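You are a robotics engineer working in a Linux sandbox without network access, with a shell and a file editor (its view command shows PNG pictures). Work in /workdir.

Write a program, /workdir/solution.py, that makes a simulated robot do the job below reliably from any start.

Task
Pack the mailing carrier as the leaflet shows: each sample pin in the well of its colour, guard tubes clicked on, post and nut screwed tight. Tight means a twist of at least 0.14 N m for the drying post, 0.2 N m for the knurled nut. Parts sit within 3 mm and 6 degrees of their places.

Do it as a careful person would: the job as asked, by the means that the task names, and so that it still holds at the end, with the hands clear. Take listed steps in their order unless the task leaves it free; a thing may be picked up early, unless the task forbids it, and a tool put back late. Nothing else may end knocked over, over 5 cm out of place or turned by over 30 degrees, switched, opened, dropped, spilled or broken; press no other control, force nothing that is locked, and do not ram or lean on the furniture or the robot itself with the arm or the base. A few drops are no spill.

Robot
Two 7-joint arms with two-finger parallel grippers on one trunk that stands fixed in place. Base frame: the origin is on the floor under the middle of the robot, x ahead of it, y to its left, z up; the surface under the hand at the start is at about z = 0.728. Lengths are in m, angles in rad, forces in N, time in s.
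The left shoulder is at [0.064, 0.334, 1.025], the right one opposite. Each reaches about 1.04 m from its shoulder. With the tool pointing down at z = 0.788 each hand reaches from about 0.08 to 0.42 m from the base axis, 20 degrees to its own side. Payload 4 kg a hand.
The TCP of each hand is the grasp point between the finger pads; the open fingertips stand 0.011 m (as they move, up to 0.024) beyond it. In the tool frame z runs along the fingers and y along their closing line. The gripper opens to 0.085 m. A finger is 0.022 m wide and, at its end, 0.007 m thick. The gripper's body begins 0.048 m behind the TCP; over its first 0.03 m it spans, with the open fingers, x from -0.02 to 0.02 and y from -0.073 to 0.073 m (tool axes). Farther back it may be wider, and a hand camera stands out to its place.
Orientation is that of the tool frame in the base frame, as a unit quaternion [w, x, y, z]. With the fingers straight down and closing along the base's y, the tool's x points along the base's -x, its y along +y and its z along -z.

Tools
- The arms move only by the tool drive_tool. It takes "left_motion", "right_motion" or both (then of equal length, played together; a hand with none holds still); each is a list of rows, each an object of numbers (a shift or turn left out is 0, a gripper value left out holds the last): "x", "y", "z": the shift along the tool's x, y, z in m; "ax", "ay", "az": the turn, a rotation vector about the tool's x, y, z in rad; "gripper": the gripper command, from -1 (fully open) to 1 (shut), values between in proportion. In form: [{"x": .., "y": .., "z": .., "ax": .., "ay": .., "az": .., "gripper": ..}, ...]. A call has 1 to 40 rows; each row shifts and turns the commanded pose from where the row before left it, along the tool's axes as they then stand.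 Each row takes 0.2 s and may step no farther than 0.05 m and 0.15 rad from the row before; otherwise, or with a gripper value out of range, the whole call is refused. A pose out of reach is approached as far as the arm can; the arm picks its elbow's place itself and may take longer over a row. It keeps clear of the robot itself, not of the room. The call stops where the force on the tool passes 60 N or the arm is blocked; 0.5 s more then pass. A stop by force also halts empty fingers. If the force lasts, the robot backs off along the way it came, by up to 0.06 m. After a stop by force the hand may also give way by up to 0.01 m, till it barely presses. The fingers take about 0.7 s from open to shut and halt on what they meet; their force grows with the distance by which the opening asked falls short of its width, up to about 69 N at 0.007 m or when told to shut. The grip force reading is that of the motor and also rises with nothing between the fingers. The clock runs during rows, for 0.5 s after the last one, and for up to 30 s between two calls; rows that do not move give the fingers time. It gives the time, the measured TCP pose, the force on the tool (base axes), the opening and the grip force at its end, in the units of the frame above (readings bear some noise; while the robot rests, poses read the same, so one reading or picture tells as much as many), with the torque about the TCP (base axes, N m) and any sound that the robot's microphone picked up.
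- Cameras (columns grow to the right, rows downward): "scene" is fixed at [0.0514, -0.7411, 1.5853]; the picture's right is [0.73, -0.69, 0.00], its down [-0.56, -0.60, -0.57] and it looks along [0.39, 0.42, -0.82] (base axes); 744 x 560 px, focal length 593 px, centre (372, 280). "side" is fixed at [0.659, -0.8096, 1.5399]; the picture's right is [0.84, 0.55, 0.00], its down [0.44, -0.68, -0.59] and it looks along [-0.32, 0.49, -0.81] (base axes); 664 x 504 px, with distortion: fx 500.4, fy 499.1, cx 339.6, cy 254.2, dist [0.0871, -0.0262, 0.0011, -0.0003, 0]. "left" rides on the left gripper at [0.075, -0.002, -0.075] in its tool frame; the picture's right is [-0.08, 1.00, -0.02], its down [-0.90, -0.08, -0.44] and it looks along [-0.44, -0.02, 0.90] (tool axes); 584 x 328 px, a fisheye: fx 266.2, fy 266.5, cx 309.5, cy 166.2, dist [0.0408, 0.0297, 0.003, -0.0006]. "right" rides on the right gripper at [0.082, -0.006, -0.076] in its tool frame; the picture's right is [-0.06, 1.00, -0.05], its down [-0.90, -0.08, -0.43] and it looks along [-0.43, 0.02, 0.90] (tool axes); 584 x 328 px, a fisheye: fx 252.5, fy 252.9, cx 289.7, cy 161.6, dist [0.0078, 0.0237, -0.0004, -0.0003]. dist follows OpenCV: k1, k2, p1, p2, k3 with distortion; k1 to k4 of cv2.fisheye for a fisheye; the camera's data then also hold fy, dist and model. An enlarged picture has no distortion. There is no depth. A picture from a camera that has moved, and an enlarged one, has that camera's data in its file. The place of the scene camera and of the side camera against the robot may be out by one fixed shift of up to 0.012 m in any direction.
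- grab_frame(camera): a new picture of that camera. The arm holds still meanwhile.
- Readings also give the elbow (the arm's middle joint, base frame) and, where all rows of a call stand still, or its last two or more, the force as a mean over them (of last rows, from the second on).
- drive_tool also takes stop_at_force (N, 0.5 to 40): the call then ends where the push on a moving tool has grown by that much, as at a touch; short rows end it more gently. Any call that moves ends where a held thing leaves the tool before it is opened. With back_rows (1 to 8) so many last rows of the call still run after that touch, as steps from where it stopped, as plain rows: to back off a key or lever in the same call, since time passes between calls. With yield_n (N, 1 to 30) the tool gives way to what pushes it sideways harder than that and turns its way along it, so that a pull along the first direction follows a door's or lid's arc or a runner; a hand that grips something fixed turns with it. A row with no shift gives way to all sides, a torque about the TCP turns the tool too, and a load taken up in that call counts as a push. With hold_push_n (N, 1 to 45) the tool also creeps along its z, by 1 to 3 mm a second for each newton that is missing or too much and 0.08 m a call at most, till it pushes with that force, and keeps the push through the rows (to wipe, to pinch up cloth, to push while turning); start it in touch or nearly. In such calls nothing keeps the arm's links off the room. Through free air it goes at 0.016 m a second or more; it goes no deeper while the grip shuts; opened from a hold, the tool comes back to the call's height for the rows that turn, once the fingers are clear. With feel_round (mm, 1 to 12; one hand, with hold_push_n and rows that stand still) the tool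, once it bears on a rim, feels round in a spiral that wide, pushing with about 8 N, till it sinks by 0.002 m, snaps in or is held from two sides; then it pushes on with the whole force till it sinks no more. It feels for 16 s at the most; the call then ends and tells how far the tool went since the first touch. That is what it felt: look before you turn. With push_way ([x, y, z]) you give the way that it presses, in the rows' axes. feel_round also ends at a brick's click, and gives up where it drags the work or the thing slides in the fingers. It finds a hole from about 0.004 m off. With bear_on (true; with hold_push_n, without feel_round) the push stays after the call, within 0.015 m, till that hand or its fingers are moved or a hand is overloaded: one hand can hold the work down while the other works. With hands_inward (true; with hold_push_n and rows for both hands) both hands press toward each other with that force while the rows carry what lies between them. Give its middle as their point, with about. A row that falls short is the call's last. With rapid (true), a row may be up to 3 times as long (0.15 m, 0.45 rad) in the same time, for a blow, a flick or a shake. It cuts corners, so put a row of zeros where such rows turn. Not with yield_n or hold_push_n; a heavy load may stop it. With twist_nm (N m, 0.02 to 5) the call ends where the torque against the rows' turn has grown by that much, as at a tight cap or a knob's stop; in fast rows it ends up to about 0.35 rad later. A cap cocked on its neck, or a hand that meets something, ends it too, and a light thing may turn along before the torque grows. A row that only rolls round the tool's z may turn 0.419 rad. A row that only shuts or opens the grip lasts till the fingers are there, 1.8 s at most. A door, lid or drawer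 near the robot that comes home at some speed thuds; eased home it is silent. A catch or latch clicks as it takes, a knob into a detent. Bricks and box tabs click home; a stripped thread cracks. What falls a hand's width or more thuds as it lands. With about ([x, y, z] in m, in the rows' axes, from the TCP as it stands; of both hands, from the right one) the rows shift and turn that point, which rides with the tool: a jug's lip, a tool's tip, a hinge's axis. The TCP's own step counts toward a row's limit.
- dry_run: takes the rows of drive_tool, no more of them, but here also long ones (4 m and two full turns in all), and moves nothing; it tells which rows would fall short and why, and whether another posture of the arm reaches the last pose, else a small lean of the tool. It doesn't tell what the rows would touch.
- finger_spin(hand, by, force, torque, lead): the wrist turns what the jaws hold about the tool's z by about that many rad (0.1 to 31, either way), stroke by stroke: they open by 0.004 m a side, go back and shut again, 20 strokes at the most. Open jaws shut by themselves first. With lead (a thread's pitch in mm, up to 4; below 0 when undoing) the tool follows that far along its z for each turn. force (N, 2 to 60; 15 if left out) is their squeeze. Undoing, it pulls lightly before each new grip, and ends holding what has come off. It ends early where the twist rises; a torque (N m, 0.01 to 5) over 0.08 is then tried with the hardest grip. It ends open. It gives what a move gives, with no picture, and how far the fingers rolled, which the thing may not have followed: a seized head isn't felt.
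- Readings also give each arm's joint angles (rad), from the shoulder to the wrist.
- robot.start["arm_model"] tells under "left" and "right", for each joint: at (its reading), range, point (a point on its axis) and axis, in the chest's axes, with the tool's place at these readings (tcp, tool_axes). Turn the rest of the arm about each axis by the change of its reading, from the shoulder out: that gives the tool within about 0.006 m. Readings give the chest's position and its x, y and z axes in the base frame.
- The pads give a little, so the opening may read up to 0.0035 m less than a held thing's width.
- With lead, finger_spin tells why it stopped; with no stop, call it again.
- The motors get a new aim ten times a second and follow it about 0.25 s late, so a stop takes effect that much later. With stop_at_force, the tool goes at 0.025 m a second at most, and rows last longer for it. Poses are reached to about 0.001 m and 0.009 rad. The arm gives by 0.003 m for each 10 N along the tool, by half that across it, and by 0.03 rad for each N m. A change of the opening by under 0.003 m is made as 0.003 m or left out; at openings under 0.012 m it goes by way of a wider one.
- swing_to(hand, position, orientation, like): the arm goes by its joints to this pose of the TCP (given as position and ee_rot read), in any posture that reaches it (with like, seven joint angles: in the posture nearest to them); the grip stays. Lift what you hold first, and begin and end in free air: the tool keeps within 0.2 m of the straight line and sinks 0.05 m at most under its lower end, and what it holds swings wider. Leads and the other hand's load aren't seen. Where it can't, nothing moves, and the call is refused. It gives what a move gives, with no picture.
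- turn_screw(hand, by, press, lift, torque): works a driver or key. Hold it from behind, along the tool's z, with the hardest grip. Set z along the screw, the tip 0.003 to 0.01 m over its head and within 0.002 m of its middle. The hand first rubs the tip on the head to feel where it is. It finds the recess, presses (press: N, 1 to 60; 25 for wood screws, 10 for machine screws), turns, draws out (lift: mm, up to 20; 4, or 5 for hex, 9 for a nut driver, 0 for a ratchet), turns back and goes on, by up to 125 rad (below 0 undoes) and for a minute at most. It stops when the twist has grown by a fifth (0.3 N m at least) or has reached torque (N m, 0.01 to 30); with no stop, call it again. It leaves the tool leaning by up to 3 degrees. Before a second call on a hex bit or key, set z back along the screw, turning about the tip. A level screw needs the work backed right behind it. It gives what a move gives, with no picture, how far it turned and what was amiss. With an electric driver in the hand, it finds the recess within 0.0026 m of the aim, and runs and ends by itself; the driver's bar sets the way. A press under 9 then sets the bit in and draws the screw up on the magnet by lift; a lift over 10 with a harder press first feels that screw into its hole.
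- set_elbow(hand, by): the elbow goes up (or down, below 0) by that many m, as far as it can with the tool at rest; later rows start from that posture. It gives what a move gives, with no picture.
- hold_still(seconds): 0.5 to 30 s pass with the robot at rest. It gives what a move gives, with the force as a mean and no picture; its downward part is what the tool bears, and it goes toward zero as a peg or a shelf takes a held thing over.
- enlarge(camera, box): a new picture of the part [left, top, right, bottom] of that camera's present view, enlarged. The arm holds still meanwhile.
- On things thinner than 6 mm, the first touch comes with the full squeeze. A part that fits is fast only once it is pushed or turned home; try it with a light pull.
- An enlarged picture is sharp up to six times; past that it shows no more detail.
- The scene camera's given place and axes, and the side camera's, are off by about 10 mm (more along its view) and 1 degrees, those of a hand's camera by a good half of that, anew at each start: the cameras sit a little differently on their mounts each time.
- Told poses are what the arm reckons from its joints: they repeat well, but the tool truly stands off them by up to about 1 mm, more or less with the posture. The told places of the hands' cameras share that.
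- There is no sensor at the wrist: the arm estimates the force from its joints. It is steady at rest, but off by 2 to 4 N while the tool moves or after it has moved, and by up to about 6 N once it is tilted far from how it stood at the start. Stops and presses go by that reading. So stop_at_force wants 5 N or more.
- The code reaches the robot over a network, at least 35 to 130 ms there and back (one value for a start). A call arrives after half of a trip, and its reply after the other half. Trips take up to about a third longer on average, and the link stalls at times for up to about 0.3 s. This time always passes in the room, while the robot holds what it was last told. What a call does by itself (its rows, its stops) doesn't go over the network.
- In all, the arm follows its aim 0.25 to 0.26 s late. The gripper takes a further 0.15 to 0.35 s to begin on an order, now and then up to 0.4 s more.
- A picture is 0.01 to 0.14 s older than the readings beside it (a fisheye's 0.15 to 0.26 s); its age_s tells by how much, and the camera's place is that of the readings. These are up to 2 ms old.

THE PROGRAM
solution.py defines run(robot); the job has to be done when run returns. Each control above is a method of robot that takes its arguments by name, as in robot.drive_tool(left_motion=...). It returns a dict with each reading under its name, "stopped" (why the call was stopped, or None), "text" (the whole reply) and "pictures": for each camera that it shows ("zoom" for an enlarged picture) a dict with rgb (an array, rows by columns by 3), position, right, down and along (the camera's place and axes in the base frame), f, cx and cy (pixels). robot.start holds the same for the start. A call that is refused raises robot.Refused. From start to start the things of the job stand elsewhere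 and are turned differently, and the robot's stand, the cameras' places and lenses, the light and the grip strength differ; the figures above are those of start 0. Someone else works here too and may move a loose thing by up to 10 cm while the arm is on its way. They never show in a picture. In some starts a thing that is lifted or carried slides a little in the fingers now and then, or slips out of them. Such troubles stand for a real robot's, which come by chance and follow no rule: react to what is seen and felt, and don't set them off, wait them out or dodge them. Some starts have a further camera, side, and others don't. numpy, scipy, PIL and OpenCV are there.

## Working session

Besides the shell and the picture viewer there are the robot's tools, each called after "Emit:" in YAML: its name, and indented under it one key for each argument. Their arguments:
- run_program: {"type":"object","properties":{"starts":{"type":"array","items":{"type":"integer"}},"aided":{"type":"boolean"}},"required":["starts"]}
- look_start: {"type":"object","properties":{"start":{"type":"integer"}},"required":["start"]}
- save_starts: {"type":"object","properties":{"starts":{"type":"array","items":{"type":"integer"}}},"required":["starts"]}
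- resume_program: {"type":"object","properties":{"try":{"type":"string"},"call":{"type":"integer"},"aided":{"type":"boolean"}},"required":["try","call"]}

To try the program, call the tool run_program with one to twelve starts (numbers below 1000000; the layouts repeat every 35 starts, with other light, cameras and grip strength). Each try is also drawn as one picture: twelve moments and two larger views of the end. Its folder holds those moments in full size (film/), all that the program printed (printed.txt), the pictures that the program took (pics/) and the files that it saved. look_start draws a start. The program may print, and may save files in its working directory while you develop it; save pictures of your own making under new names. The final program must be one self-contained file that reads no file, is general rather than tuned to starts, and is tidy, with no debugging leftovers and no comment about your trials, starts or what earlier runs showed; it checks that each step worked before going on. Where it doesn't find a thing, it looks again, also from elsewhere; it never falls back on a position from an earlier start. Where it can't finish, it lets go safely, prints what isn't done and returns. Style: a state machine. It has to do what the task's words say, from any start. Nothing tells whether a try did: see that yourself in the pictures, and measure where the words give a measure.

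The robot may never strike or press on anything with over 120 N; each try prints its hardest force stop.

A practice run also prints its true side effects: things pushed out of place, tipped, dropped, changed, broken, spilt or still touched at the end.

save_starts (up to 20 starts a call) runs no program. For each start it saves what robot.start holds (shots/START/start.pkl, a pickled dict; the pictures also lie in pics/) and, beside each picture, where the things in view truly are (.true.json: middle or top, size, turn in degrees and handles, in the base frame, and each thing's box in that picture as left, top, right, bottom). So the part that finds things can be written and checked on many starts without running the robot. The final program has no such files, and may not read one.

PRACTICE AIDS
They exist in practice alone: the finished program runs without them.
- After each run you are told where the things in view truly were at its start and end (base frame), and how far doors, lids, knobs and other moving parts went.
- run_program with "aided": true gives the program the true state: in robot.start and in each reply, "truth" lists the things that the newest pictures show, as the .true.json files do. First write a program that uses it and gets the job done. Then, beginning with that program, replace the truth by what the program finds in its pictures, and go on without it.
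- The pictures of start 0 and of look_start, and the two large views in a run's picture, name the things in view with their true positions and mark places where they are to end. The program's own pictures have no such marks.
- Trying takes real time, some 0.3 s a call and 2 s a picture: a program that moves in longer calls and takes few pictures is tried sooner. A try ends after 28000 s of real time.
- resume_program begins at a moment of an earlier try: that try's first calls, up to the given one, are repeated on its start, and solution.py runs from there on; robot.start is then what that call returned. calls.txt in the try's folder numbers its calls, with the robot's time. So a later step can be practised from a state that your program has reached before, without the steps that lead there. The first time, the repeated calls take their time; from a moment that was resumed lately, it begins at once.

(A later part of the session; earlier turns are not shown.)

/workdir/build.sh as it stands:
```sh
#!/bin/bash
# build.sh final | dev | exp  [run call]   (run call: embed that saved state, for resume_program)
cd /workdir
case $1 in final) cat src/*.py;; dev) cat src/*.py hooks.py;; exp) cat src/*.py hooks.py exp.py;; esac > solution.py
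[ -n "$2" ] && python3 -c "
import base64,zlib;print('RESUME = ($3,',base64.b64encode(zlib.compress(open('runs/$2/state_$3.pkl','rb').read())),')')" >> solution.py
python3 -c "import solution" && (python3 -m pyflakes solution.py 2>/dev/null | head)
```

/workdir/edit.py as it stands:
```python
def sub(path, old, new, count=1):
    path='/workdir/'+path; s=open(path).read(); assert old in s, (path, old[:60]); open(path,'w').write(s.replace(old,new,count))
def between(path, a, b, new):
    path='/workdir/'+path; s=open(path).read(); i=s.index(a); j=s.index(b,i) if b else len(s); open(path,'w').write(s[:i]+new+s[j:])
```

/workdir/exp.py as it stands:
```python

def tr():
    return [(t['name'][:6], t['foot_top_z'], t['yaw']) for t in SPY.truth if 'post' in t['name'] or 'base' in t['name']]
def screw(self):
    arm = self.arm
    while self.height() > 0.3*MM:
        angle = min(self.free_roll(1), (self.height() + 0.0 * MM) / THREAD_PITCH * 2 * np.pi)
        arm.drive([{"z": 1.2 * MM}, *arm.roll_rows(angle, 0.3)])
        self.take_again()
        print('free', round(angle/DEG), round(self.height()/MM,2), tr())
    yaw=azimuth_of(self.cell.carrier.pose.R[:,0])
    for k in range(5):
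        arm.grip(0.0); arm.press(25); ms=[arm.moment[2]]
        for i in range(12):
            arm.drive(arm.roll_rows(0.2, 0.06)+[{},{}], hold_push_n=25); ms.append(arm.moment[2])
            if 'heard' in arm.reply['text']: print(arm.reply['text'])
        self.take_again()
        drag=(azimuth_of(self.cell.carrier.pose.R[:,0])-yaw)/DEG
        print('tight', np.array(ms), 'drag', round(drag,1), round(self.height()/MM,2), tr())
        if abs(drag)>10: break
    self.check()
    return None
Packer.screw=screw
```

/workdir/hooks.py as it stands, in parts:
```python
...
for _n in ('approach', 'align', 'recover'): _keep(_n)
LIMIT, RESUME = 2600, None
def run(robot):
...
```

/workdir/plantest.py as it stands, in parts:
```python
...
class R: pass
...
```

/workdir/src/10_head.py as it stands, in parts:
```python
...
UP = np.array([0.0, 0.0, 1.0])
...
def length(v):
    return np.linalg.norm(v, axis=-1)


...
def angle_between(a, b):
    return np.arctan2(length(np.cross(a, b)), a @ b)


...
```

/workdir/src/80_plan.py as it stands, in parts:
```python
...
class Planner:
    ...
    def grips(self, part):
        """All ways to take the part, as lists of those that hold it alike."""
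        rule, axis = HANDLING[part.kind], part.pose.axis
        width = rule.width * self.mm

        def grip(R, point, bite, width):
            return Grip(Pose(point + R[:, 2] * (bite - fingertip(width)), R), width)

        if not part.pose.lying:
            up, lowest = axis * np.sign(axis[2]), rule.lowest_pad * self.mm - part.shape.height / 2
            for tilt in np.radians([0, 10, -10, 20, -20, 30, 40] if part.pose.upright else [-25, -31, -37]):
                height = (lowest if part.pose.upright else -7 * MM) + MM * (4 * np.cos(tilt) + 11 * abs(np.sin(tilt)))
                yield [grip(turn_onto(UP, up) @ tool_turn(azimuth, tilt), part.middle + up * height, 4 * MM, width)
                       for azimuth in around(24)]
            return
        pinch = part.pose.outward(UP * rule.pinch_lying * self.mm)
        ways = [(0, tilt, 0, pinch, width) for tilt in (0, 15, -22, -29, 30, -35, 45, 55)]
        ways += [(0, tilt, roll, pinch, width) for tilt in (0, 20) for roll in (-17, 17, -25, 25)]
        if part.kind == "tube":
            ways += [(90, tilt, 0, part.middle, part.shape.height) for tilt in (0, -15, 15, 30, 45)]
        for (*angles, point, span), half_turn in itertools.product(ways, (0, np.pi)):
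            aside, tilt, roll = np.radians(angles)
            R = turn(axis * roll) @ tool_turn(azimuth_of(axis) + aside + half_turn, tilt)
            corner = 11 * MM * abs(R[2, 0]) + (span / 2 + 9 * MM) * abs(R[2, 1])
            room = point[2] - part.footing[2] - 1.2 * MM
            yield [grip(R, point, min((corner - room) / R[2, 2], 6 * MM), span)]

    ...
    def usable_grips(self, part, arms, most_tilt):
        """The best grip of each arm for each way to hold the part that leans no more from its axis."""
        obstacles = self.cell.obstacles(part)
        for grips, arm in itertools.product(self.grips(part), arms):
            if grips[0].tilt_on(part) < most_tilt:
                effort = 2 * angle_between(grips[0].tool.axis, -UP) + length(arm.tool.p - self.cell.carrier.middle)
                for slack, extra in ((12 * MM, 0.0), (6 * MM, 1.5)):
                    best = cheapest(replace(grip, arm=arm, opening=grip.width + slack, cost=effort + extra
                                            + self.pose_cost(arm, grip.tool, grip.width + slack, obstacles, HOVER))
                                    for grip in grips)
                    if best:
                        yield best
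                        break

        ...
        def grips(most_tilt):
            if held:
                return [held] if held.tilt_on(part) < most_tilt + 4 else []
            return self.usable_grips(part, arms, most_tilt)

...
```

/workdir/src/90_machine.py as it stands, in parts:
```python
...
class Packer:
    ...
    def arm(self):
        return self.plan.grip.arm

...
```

```bash
cd /workdir && python3 - <<'E'
from edit import *
sub('src/80_plan.py',"for tilt in (0, 20) for roll in (-17, 17, -25, 25)]","for tilt in (0, 20, 32, -30) for roll in (-17, 17, -24, 24)]")
sub('src/80_plan.py',"""                effort = 2 * angle_between(grips[0].tool.axis, -UP) + length(arm.tool.p - self.cell.carrier.middle)
""","""                effort = (2 * angle_between(grips[0].tool.axis, -UP) + 18 * grips[0].tool.R[2, 1] ** 2
                          + length(arm.tool.p - self.cell.carrier.middle))
""")
sub('hooks.py',"LIMIT, RESUME = 2600","LIMIT, RESUME = 2900")
E
V=1 python3 plantest.py 3 | tail -8 | cut -c1-250; ./build.sh dev
```

```text
tR-28>-32(8.2) [ 0.861 -0.108  0.731] [ 0.064  0.997 -0.034] to [ 0.413 -0.012  0.721] [ 0.091  1.373 -0.     0.522 -0.59   0.965 -1.362] [ 1.1    0.876 -0.     1.778  0.838  0.78   0.717]
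tR-35>55(3.1) [ 0.413 -0.012  0.733] [ 0.809 -0.588 -0.   ] to [0.469 0.034 0.723] [ 0.383  1.006 -0.     1.476 -0.58   1.092 -0.626] [ 0.399  1.024 -0.     2.257  0.662 -1.068  0.105]
tL0(1.1) [0.469 0.034 0.741] [ 0. -0.  1.] to [0.548 0.069 0.766] [ 0.627  0.814  0.     1.644  0.     0.683 -0.103] [ 0.491  0.823  0.     1.427 -0.     0.891  1.079]
pL0(1.1) [0.519 0.218 0.797] [-0. -0.  1.] to [0.595 0.075 0.744] [0.239 0.654 0.    1.726 0.    0.761 0.023] [ 0.444  0.871  0.     1.232  0.     1.039 -0.182]
cR20(1.8) [ 0.766 -0.038  0.772] [-0. -0.  1.] to [0.595 0.075 0.739] [ 0.369  1.032 -0.     0.924 -0.07   0.841  0.192] [ 0.673  0.801 -0.     1.377  0.088  0.62  -0.212]
wL0(1.8) [ 0.51  -0.055  0.726] [-0. -0.  1.] to [0.595 0.075 0.838] [ 0.707  0.985  0.     1.28  -0.     0.877  0.864] [ 0.444  0.828  0.     1.195 -0.     1.118  0.079]
nL0(1.4) [ 0.568 -0.124  0.74 ] [-0.037 -0.012  0.999] to [0.595 0.075 0.846] [0.746 1.161 0.    0.81  0.038 1.151 0.548] [ 0.444  0.813  0.     1.178  0.     1.15  -0.182]
3 46 s pL0(1.7) pL0(1.6) pL0(1.4) pL0(1.5) pL0(1.7) pL0(1.8) tR-29>61(3.9) tL0(1.0) tR-22>68(5.1) tL0(1.2) tL0e>0(4.5) tR-35>55(3.1) tR0(1.2) tL15e>0(5.2) tR-35>55(3.0) tL0(1.1) tR-28>-32(8.2) tR-35>55(3.1) tL0(1.1) pL0(1.1) cR20(1.8) wL0(1.8) nL0(1.
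```

Emit:
run_program:
  starts: [3,4,6,7,8,9]

```text
start 3: the program ran to its end; ended at 2919 s after 1994 calls; force stops 1, the hardest at 129 N; side effects: mc nut is still touched; picture: runs/014_start3/film.png
truly, at the start (base frame, m): carrier base middle [0.595, 0.075, 0.74], turned -52.0 degrees; red sample pin middle [0.608, 0.242, 0.746], turned -144.0 degrees; yellow sample pin middle [0.393, 0.247, 0.746], turned -71.0 degrees; green sample pin middle [0.313, 0.078, 0.746], turned 130.0 degrees; blue sample pin middle [0.413, -0.013, 0.746], turned 123.0 degrees; orange sample pin middle [0.483, -0.096, 0.746], turned 54.0 degrees; purple sample pin middle [0.634, 0.187, 0.746], turned -37.0 degrees; carrier cover middle [0.765, -0.039, 0.772], turned -60.0 degrees; sealing washer middle [0.508, -0.056, 0.727], turned 143.0 degrees; guard tube middle [0.859, -0.109, 0.734], turned 87.0 degrees; guard tube middle [0.504, -0.02, 0.734], turned -82.0 degrees; guard tube middle [0.699, -0.171, 0.739], turned 70.0 degrees; guard tube middle [0.748, 0.071, 0.734], turned 1.0 degrees; guard tube middle [0.468, 0.034, 0.734], turned -26.0 degrees; guard tube middle [0.7, 0.141, 0.734], turned 140.0 degrees; drying post middle [0.519, 0.218, 0.796], turned 0.0 degrees
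truly, at the end (base frame, m): carrier base middle [0.599, 0.077, 0.74], turned -61.0 degrees; red sample pin middle [0.552, 0.078, 0.768], turned 108.0 degrees; yellow sample pin middle [0.575, 0.037, 0.768], turned -80.0 degrees; green sample pin middle [0.623, 0.036, 0.768], turned -100.0 degrees; blue sample pin middle [0.648, 0.077, 0.768], turned 175.0 degrees; orange sample pin middle [0.624, 0.119, 0.768], turned 126.0 degrees; purple sample pin middle [0.576, 0.119, 0.768], turned 14.0 degrees; carrier cover middle [0.599, 0.077, 0.788], turned -61.0 degrees; sealing washer middle [0.6, 0.077, 0.842], turned -156.0 degrees; guard tube middle [0.576, 0.119, 0.783], turned -45.0 degrees; guard tube middle [0.552, 0.078, 0.783], turned 129.0 degrees; guard tube middle [0.624, 0.119, 0.783], turned -171.0 degrees; guard tube middle [0.575, 0.037, 0.783], turned -84.0 degrees; guard tube middle [0.648, 0.077, 0.783], turned -135.0 degrees; guard tube middle [0.623, 0.036, 0.783], turned 11.0 degrees; drying post middle [0.599, 0.077, 0.801], turned 168.0 degrees
take: [432] the tube has shifted
approach: [872] stopped in row 35 (left hand): the force on the tool passed its limit at 129 N (the readings are from after the stop); the commanded pose is now the measured one
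choose: [1042] there is no tube that can be taken
screw: [1154] the post does not run down its thread
screw: [1204] the post does not run down its thread
screw: [1254] the post does not run down its thread
screw: [1304] the post does not run down its thread
screw: [1354] the post does not run down its thread
tighten: [1538] the post does not get tight
insert: [1786] the washer does not show in the fingers
insert: [1833] the washer does not go onto its seat
screw: [1944] the nut does not run down its thread
screw: [1994] the nut does not run down its thread
Traceback (most recent call last):
  File "solution.py", line 2013, in run
    try: main(P)
         ~~~~^^^
  File "solution.py", line 2019, in main
    def main(P): P.run()
                 ~~~~~^^
  File "solution.py", line 1478, in run
    state = state() if self.attempts < self.PATIENCE else self.give_up()
            ~~~~~^^
  File "solution.py", line 1998, in state
    if SPY.t > LIMIT: raise RuntimeError('time limit')
                      ^^^^^^^^^^^^^^^^^^^^^^^^^^^^^^^^
RuntimeError: time limit

sim 2919.4 calls 1994 real 4125 {'drive_tool': 1980, 'set_elbow': 53, 'hold_still': 418, 'enlarge': 638, 'swing_to': 6} cpu 817

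start 4: the program ran to its end; ended at 2957 s after 1604 calls; force stops 0; side effects: mc post is still touched; picture: runs/014_start4/film.png
truly, at the start (base frame, m): carrier base middle [0.563, -0.004, 0.75], turned -53.0 degrees; red sample pin middle [0.459, 0.224, 0.756], turned 89.0 degrees; yellow sample pin middle [0.528, -0.15, 0.756], turned 145.0 degrees; green sample pin middle [0.685, 0.076, 0.756], turned -18.0 degrees; blue sample pin middle [0.298, 0.001, 0.756], turned -92.0 degrees; orange sample pin middle [0.47, -0.098, 0.756], turned 46.0 degrees; purple sample pin middle [0.588, 0.199, 0.756], turned -159.0 degrees; carrier cover middle [0.836, -0.184, 0.781], turned -169.0 degrees; sealing washer middle [0.372, -0.016, 0.738], turned -38.0 degrees; guard tube middle [0.754, -0.04, 0.745], turned -151.0 degrees; guard tube middle [0.65, -0.187, 0.756], turned 48.0 degrees; guard tube middle [0.752, -0.292, 0.756], turned 174.0 degrees; guard tube middle [0.396, -0.142, 0.745], turned -162.0 degrees; guard tube middle [0.559, -0.199, 0.745], turned 20.0 degrees; guard tube middle [0.624, -0.369, 0.745], turned -68.0 degrees; drying post middle [0.531, 0.143, 0.804], turned -120.0 degrees
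truly, at the end (base frame, m): carrier base middle [0.565, -0.001, 0.75], turned -54.0 degrees; red sample pin middle [0.52, -0.006, 0.777], turned 29.0 degrees; yellow sample pin middle [0.547, -0.042, 0.777], turned 144.0 degrees; green sample pin middle [0.592, -0.038, 0.777], turned -39.0 degrees; blue sample pin middle [0.61, 0.004, 0.777], turned -133.0 degrees; orange sample pin middle [0.584, 0.041, 0.777], turned 66.0 degrees; purple sample pin middle [0.539, 0.036, 0.777], turned 161.0 degrees; carrier cover middle [0.836, -0.184, 0.781], turned -169.0 degrees; sealing washer middle [0.372, -0.016, 0.738], turned -38.0 degrees; guard tube middle [0.592, -0.038, 0.792], turned -11.0 degrees; guard tube middle [0.539, 0.036, 0.792], turned -165.0 degrees; guard tube middle [0.547, -0.042, 0.792], turned 71.0 degrees; guard tube middle [0.584, 0.041, 0.792], turned 139.0 degrees; guard tube middle [0.61, 0.004, 0.792], turned -107.0 degrees; guard tube middle [0.52, -0.006, 0.792], turned 40.0 degrees; drying post middle [0.565, -0.001, 0.809], turned -137.0 degrees
take: [448] the pin has shifted
choose: [615] there is no pin that can be taken
carry: [928] stopped in row 13 (right hand): the held thing left the tool; the commanded pose is now the measured one
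approach: [1107] the tube is not where it was
approach: [1119] the tube is not where it was
screw: [1306] the post does not run down its thread
screw: [1356] the post does not run down its thread
screw: [1420] the post does not run down its thread
tighten: [1604] the post does not get tight
Traceback (most recent call last):
  File "solution.py", line 2013, in run
    try: main(P)
         ~~~~^^^
  File "solution.py", line 2019, in main
    def main(P): P.run()
                 ~~~~~^^
  File "solution.py", line 1478, in run
    state = state() if self.attempts < self.PATIENCE else self.give_up()
            ~~~~~^^
  File "solution.py", line 1998, in state
    if SPY.t > LIMIT: raise RuntimeError('time limit')
                      ^^^^^^^^^^^^^^^^^^^^^^^^^^^^^^^^
RuntimeError: time limit

sim 2957.1 calls 1604 real 4271 {'drive_tool': 1685, 'hold_still': 339, 'enlarge': 573, 'set_elbow': 50} cpu 1359

start 6: the program ran to its end; ended at 2610 s after 1391 calls; force stops 0; side effects: none; picture: runs/014_start6/film.png
truly, at the start (base frame, m): carrier base middle [0.664, 0.049, 0.754], turned -30.0 degrees; red sample pin middle [0.551, -0.084, 0.76], turned 104.0 degrees; yellow sample pin middle [0.434, 0.002, 0.76], turned 24.0 degrees; green sample pin middle [0.538, 0.011, 0.76], turned -98.0 degrees; blue sample pin middle [0.755, 0.16, 0.76], turned -178.0 degrees; orange sample pin middle [0.564, 0.325, 0.76], turned 20.0 degrees; purple sample pin middle [0.687, 0.201, 0.76], turned 14.0 degrees; carrier cover middle [0.904, -0.094, 0.785], turned 0.0 degrees; sealing washer middle [0.366, 0.143, 0.742], turned -8.0 degrees; guard tube middle [0.489, -0.016, 0.749], turned -58.0 degrees; guard tube middle [0.722, -0.29, 0.749],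 turned -169.0 degrees; guard tube middle [0.602, -0.046, 0.749], turned 179.0 degrees; guard tube middle [0.632, -0.206, 0.749], turned 66.0 degrees; guard tube middle [0.856, 0.044, 0.749], turned 60.0 degrees; guard tube middle [0.747, -0.343, 0.749], turned 47.0 degrees; drying post middle [0.536, 0.237, 0.808], turned 25.0 degrees
truly, at the end (base frame, m): carrier base middle [0.664, 0.049, 0.754], turned -30.0 degrees; red sample pin middle [0.625, 0.026, 0.781], turned 4.0 degrees; yellow sample pin middle [0.664, 0.003, 0.781], turned -15.0 degrees; green sample pin middle [0.704, 0.026, 0.781], turned -60.0 degrees; blue sample pin middle [0.703, 0.072, 0.781], turned 162.0 degrees; orange sample pin middle [0.664, 0.095, 0.781], turned -21.0 degrees; purple sample pin middle [0.624, 0.071, 0.781], turned -6.0 degrees; carrier cover middle [0.904, -0.094, 0.785], turned 0.0 degrees; sealing washer middle [0.366, 0.143, 0.742], turned -8.0 degrees; guard tube middle [0.489, -0.016, 0.749], turned -58.0 degrees; guard tube middle [0.722, -0.29, 0.749], turned -169.0 degrees; guard tube middle [0.602, -0.046, 0.749], turned 179.0 degrees; guard tube middle [0.632, -0.206, 0.749], turned 66.0 degrees; guard tube middle [0.856, 0.044, 0.749], turned 60.0 degrees; guard tube middle [0.747, -0.343, 0.749], turned 47.0 degrees; drying post middle [0.536, 0.237, 0.808], turned 25.0 degrees
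align: [157] the pin has left the fingers
choose: [591] there is no pin that can be taken
choose: [789] there is no pin that can be taken
choose: [986] there is no pin that can be taken
choose: [1186] there is no pin that can be taken
not done: pin, tube, tube, tube, tube, tube, tube, post, cover, washer, nut
sim 2609.8 calls 1391 real 3621 {'drive_tool': 852, 'hold_still': 181, 'enlarge': 1005, 'set_elbow': 33} cpu 1300

start 7: the program ran to its end; ended at 2536 s after 1986 calls; force stops 0; side effects: none; picture: runs/014_start7/film.png
truly, at the start (base frame, m): carrier base middle [0.615, 0.014, 0.741], turned -26.0 degrees; red sample pin middle [0.738, 0.034, 0.747], turned 9.0 degrees; yellow sample pin middle [0.37, -0.021, 0.747], turned -6.0 degrees; green sample pin middle [0.513, -0.074, 0.747], turned 55.0 degrees; blue sample pin middle [0.33, 0.121, 0.747], turned 16.0 degrees; orange sample pin middle [0.43, 0.216, 0.747], turned 167.0 degrees; purple sample pin middle [0.546, -0.232, 0.747], turned 76.0 degrees; carrier cover middle [0.788, -0.101, 0.771], turned -27.0 degrees; sealing washer middle [0.277, 0.074, 0.728], turned -42.0 degrees; guard tube middle [0.498, -0.007, 0.735], turned -6.0 degrees; guard tube middle [0.619, -0.162, 0.746], turned 91.0 degrees; guard tube middle [0.509, -0.181, 0.735], turned 87.0 degrees; guard tube middle [0.652, -0.364, 0.735], turned -111.0 degrees; guard tube middle [0.578, -0.112, 0.735], turned -133.0 degrees; guard tube middle [0.443, -0.142, 0.735], turned 135.0 degrees; drying post middle [0.573, 0.185, 0.793], turned 63.0 degrees
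truly, at the end (base frame, m): carrier base middle [0.619, 0.016, 0.741], turned -30.0 degrees; red sample pin middle [0.58, -0.007, 0.767], turned 6.0 degrees; yellow sample pin middle [0.619, -0.029, 0.767], turned 31.0 degrees; green sample pin middle [0.657, -0.006, 0.767], turned 91.0 degrees; blue sample pin middle [0.657, 0.039, 0.767], turned -48.0 degrees; orange sample pin middle [0.618, 0.061, 0.767], turned 84.0 degrees; purple sample pin middle [0.58, 0.038, 0.767], turned 113.0 degrees; carrier cover middle [0.619, 0.017, 0.785], turned -9.0 degrees; sealing washer middle [0.619, 0.016, 0.836], turned -124.0 degrees; guard tube middle [0.657, -0.006, 0.781], turned -169.0 degrees; guard tube middle [0.657, 0.039, 0.781], turned -54.0 degrees; guard tube middle [0.619, -0.029, 0.781], turned -115.0 degrees; guard tube middle [0.58, -0.007, 0.781], turned -173.0 degrees; guard tube middle [0.58, 0.038, 0.781], turned -67.0 degrees; guard tube middle [0.618, 0.061, 0.781], turned -167.0 degrees; drying post middle [0.619, 0.016, 0.798], turned -171.0 degrees
approach: [552] the tube is not where it was
screw: [987] the post does not run down its thread
screw: [1030] the post does not run down its thread
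screw: [1241] the post does not run down its thread
screw: [1480] the post does not run down its thread
tighten: [1671] the post does not get tight
take: [1745] the cover has shifted
the carrier is packed
sim 2536.3 calls 1986 real 3466 {'drive_tool': 1954, 'set_elbow': 45, 'hold_still': 406, 'enlarge': 534} cpu 378

start 8: the program ran to its end; ended at 1787 s after 1227 calls; force stops 0; side effects: none; picture: runs/014_start8/film.png
truly, at the start (base frame, m): carrier base middle [0.66, -0.087, 0.754], turned -42.0 degrees; red sample pin middle [0.745, -0.171, 0.76], turned 41.0 degrees; yellow sample pin middle [0.43, -0.217, 0.76], turned -86.0 degrees; green sample pin middle [0.628, 0.022, 0.76], turned 28.0 degrees; blue sample pin middle [0.709, -0.203, 0.76], turned -93.0 degrees; orange sample pin middle [0.548, -0.182, 0.76], turned -121.0 degrees; purple sample pin middle [0.56, -0.39, 0.76], turned 32.0 degrees; carrier cover middle [0.797, -0.294, 0.785], turned 140.0 degrees; sealing washer middle [0.598, -0.186, 0.742], turned -92.0 degrees; guard tube middle [0.786, -0.138, 0.749], turned 26.0 degrees; guard tube middle [0.601, -0.456, 0.749], turned 75.0 degrees; guard tube middle [0.589, -0.222, 0.749], turned -130.0 degrees; guard tube middle [0.493, -0.163, 0.749], turned -128.0 degrees; guard tube middle [0.671, -0.501, 0.749], turned -29.0 degrees; guard tube middle [0.704, -0.264, 0.749], turned 169.0 degrees; drying post middle [0.5, -0.011, 0.808], turned -16.0 degrees
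truly, at the end (base frame, m): carrier base middle [0.66, -0.087, 0.754], turned -42.0 degrees; red sample pin middle [0.617, -0.1, 0.781], turned -19.0 degrees; yellow sample pin middle [0.651, -0.131, 0.781], turned -107.0 degrees; green sample pin middle [0.694, -0.117, 0.781], turned -33.0 degrees; blue sample pin middle [0.704, -0.073, 0.781], turned 6.0 degrees; orange sample pin middle [0.67, -0.042, 0.781], turned -122.0 degrees; purple sample pin middle [0.626, -0.056, 0.781], turned 32.0 degrees; carrier cover middle [0.66, -0.086, 0.8], turned 160.0 degrees; sealing washer middle [0.66, -0.087, 0.851], turned -129.0 degrees; guard tube middle [0.617, -0.1, 0.795], turned -85.0 degrees; guard tube middle [0.67, -0.042, 0.795], turned -166.0 degrees; guard tube middle [0.704, -0.073, 0.795], turned -71.0 degrees; guard tube middle [0.694, -0.117, 0.795], turned -129.0 degrees; guard tube middle [0.651, -0.131, 0.795], turned 146.0 degrees; guard tube middle [0.626, -0.056, 0.795], turned 64.0 degrees; drying post middle [0.66, -0.087, 0.813], turned -97.0 degrees
approach: [716] the tube is not where it was
the carrier is packed
sim 1787.0 calls 1227 real 2727 {'drive_tool': 1511, 'set_elbow': 25, 'hold_still': 302, 'enlarge': 321} cpu 414

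start 9: the program ran to its end; ended at 2808 s after 2192 calls; force stops 0; side effects: none; picture: runs/014_start9/film.png
truly, at the start (base frame, m): carrier base middle [0.634, 0.207, 0.742], turned 58.0 degrees; red sample pin middle [0.38, 0.098, 0.749], turned -19.0 degrees; yellow sample pin middle [0.751, 0.15, 0.749], turned 114.0 degrees; green sample pin middle [0.315, 0.16, 0.749], turned 90.0 degrees; blue sample pin middle [0.346, 0.318, 0.749], turned 60.0 degrees; orange sample pin middle [0.57, 0.398, 0.749], turned 140.0 degrees; purple sample pin middle [0.535, 0.137, 0.749], turned 154.0 degrees; carrier cover middle [0.804, 0.017, 0.775], turned 39.0 degrees; sealing washer middle [0.422, 0.065, 0.729], turned 67.0 degrees; guard tube middle [0.52, 0.037, 0.737], turned 61.0 degrees; guard tube middle [0.506, 0.186, 0.737], turned -89.0 degrees; guard tube middle [0.588, -0.015, 0.746], turned 3.0 degrees; guard tube middle [0.691, 0.109, 0.737], turned 85.0 degrees; guard tube middle [0.761, -0.271, 0.737], turned -42.0 degrees; guard tube middle [0.616, -0.201, 0.737], turned 12.0 degrees; drying post middle [0.492, 0.313, 0.799], turned 80.0 degrees
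truly, at the end (base frame, m): carrier base middle [0.572, 0.253, 0.751], turned -104.0 degrees; red sample pin middle [0.544, 0.281, 0.787], turned -83.0 degrees; yellow sample pin middle [0.529, 0.237, 0.783], turned -29.0 degrees; green sample pin middle [0.566, 0.202, 0.778], turned -136.0 degrees; blue sample pin middle [0.609, 0.217, 0.773], turned -3.0 degrees; orange sample pin middle [0.621, 0.263, 0.775], turned -62.0 degrees; purple sample pin middle [0.59, 0.295, 0.784], turned -17.0 degrees; carrier cover middle [0.578, 0.248, 0.799], turned -91.0 degrees; sealing washer middle [0.584, 0.244, 0.852], turned -64.0 degrees; guard tube middle [0.531, 0.236, 0.798], turned 138.0 degrees; guard tube middle [0.594, 0.292, 0.798], turned 44.0 degrees; guard tube middle [0.57, 0.2, 0.793], turned -106.0 degrees; guard tube middle [0.611, 0.216, 0.788], turned 81.0 degrees; guard tube middle [0.623, 0.262, 0.79], turned 37.0 degrees; guard tube middle [0.548, 0.279, 0.802], turned -9.0 degrees; drying post middle [0.579, 0.247, 0.812], turned 153.0 degrees
screw: [896] the post does not run down its thread
screw: [946] the post does not run down its thread
screw: [996] the post does not run down its thread
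screw: [1046] the post does not run down its thread
screw: [1096] the post does not run down its thread
screw: [1167] the post does not run down its thread
tighten: [1351] the post does not get tight
screw: [1639] the nut does not run down its thread
screw: [1689] the nut does not run down its thread
screw: [1739] the nut does not run down its thread
screw: [1782] the nut does not run down its thread
screw: [1853] the nut does not run down its thread
screw: [1896] the nut does not run down its thread
screw: [1939] the nut does not run down its thread
screw: [1989] the nut does not run down its thread
screw: [2039] the nut does not run down its thread
tighten: [2161] the carrier is not where it was
find_carrier: [2167] the carrier was not found again
find_carrier: [2170] the carrier was not found again
find_carrier: [2173] the carrier was not found again
find_carrier: [2176] the carrier was not found again
find_carrier: [2179] the carrier was not found again
find_carrier: [2182] the carrier was not found again
find_carrier: [2185] the carrier was not found again
find_carrier: [2188] the carrier was not found again
not done: nut
sim 2808.3 calls 2192 real 4285 {'drive_tool': 2484, 'set_elbow': 57, 'hold_still': 494, 'enlarge': 541} cpu 533
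```

```bash
cd /workdir && ls && wc -l src/*.py && cat build.sh && cat log.py
```

```text
build.sh
circ.py
dev.py
edit.py
exp.py
hooks.py
lib0.py
log.py
meas.py
mkscenes.py
montage.py
pics
plantest.py
refine.py
runs
scanstat.py
scantest.py
scr.py
shots
showfits.py
solution.py
src
start0
tmp
truth.py
  134 src/10_head.py
  153 src/20_shapes.py
  152 src/30_vision.py
  126 src/40_search.py
   70 src/45_stereo.py
  205 src/50_arm.py
  164 src/60_cell.py
   42 src/70_calib.py
  167 src/75_survey.py
  239 src/80_plan.py
  460 src/90_machine.py
 1912 total
#!/bin/bash
# build.sh final | dev | exp  [run call]   (run call: embed that saved state, for resume_program)
cd /workdir
case $1 in final) cat src/*.py;; dev) cat src/*.py hooks.py;; exp) cat src/*.py hooks.py exp.py;; esac > solution.py
[ -n "$2" ] && python3 -c "
import base64,zlib;print('RESUME = ($3,',base64.b64encode(zlib.compress(open('runs/$2/state_$3.pkl','rb').read())),')')" >> solution.py
python3 -c "import solution" && (python3 -m pyflakes solution.py 2>/dev/null | head)
import sys,re
# log.py run first last [all]
run,a,b=sys.argv[1],int(sys.argv[2]),int(sys.argv[3]); full=len(sys.argv)>4; n=0
for l in open(f'/workdir/runs/{run}/spy.txt'):
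    if l[0].isdigit(): n=int(l.split()[0])
    if a<=n<=b:
        if not full and (' enlarge ' in l or ' hold_still ' in l and not l.rstrip().endswith("']")): continue
        l=re.sub(r"\{'(left|right)_motion': (\d+)",r"{\2",l).replace('drive_tool ','').replace(', ',' ').replace("'",'').replace('np.float64','').replace('np.float32','')
        l=re.sub(r'(\d\.\d{4})\d+',r'\1',l); l=re.sub(r' +',' ',l); l=re.sub(r'(?<=[ \[-])0\.(?=\d)','.',l)
        if not full: l=re.sub(r' q \[[^\]]*\]','',l)
        print(l.rstrip()[:420])
```

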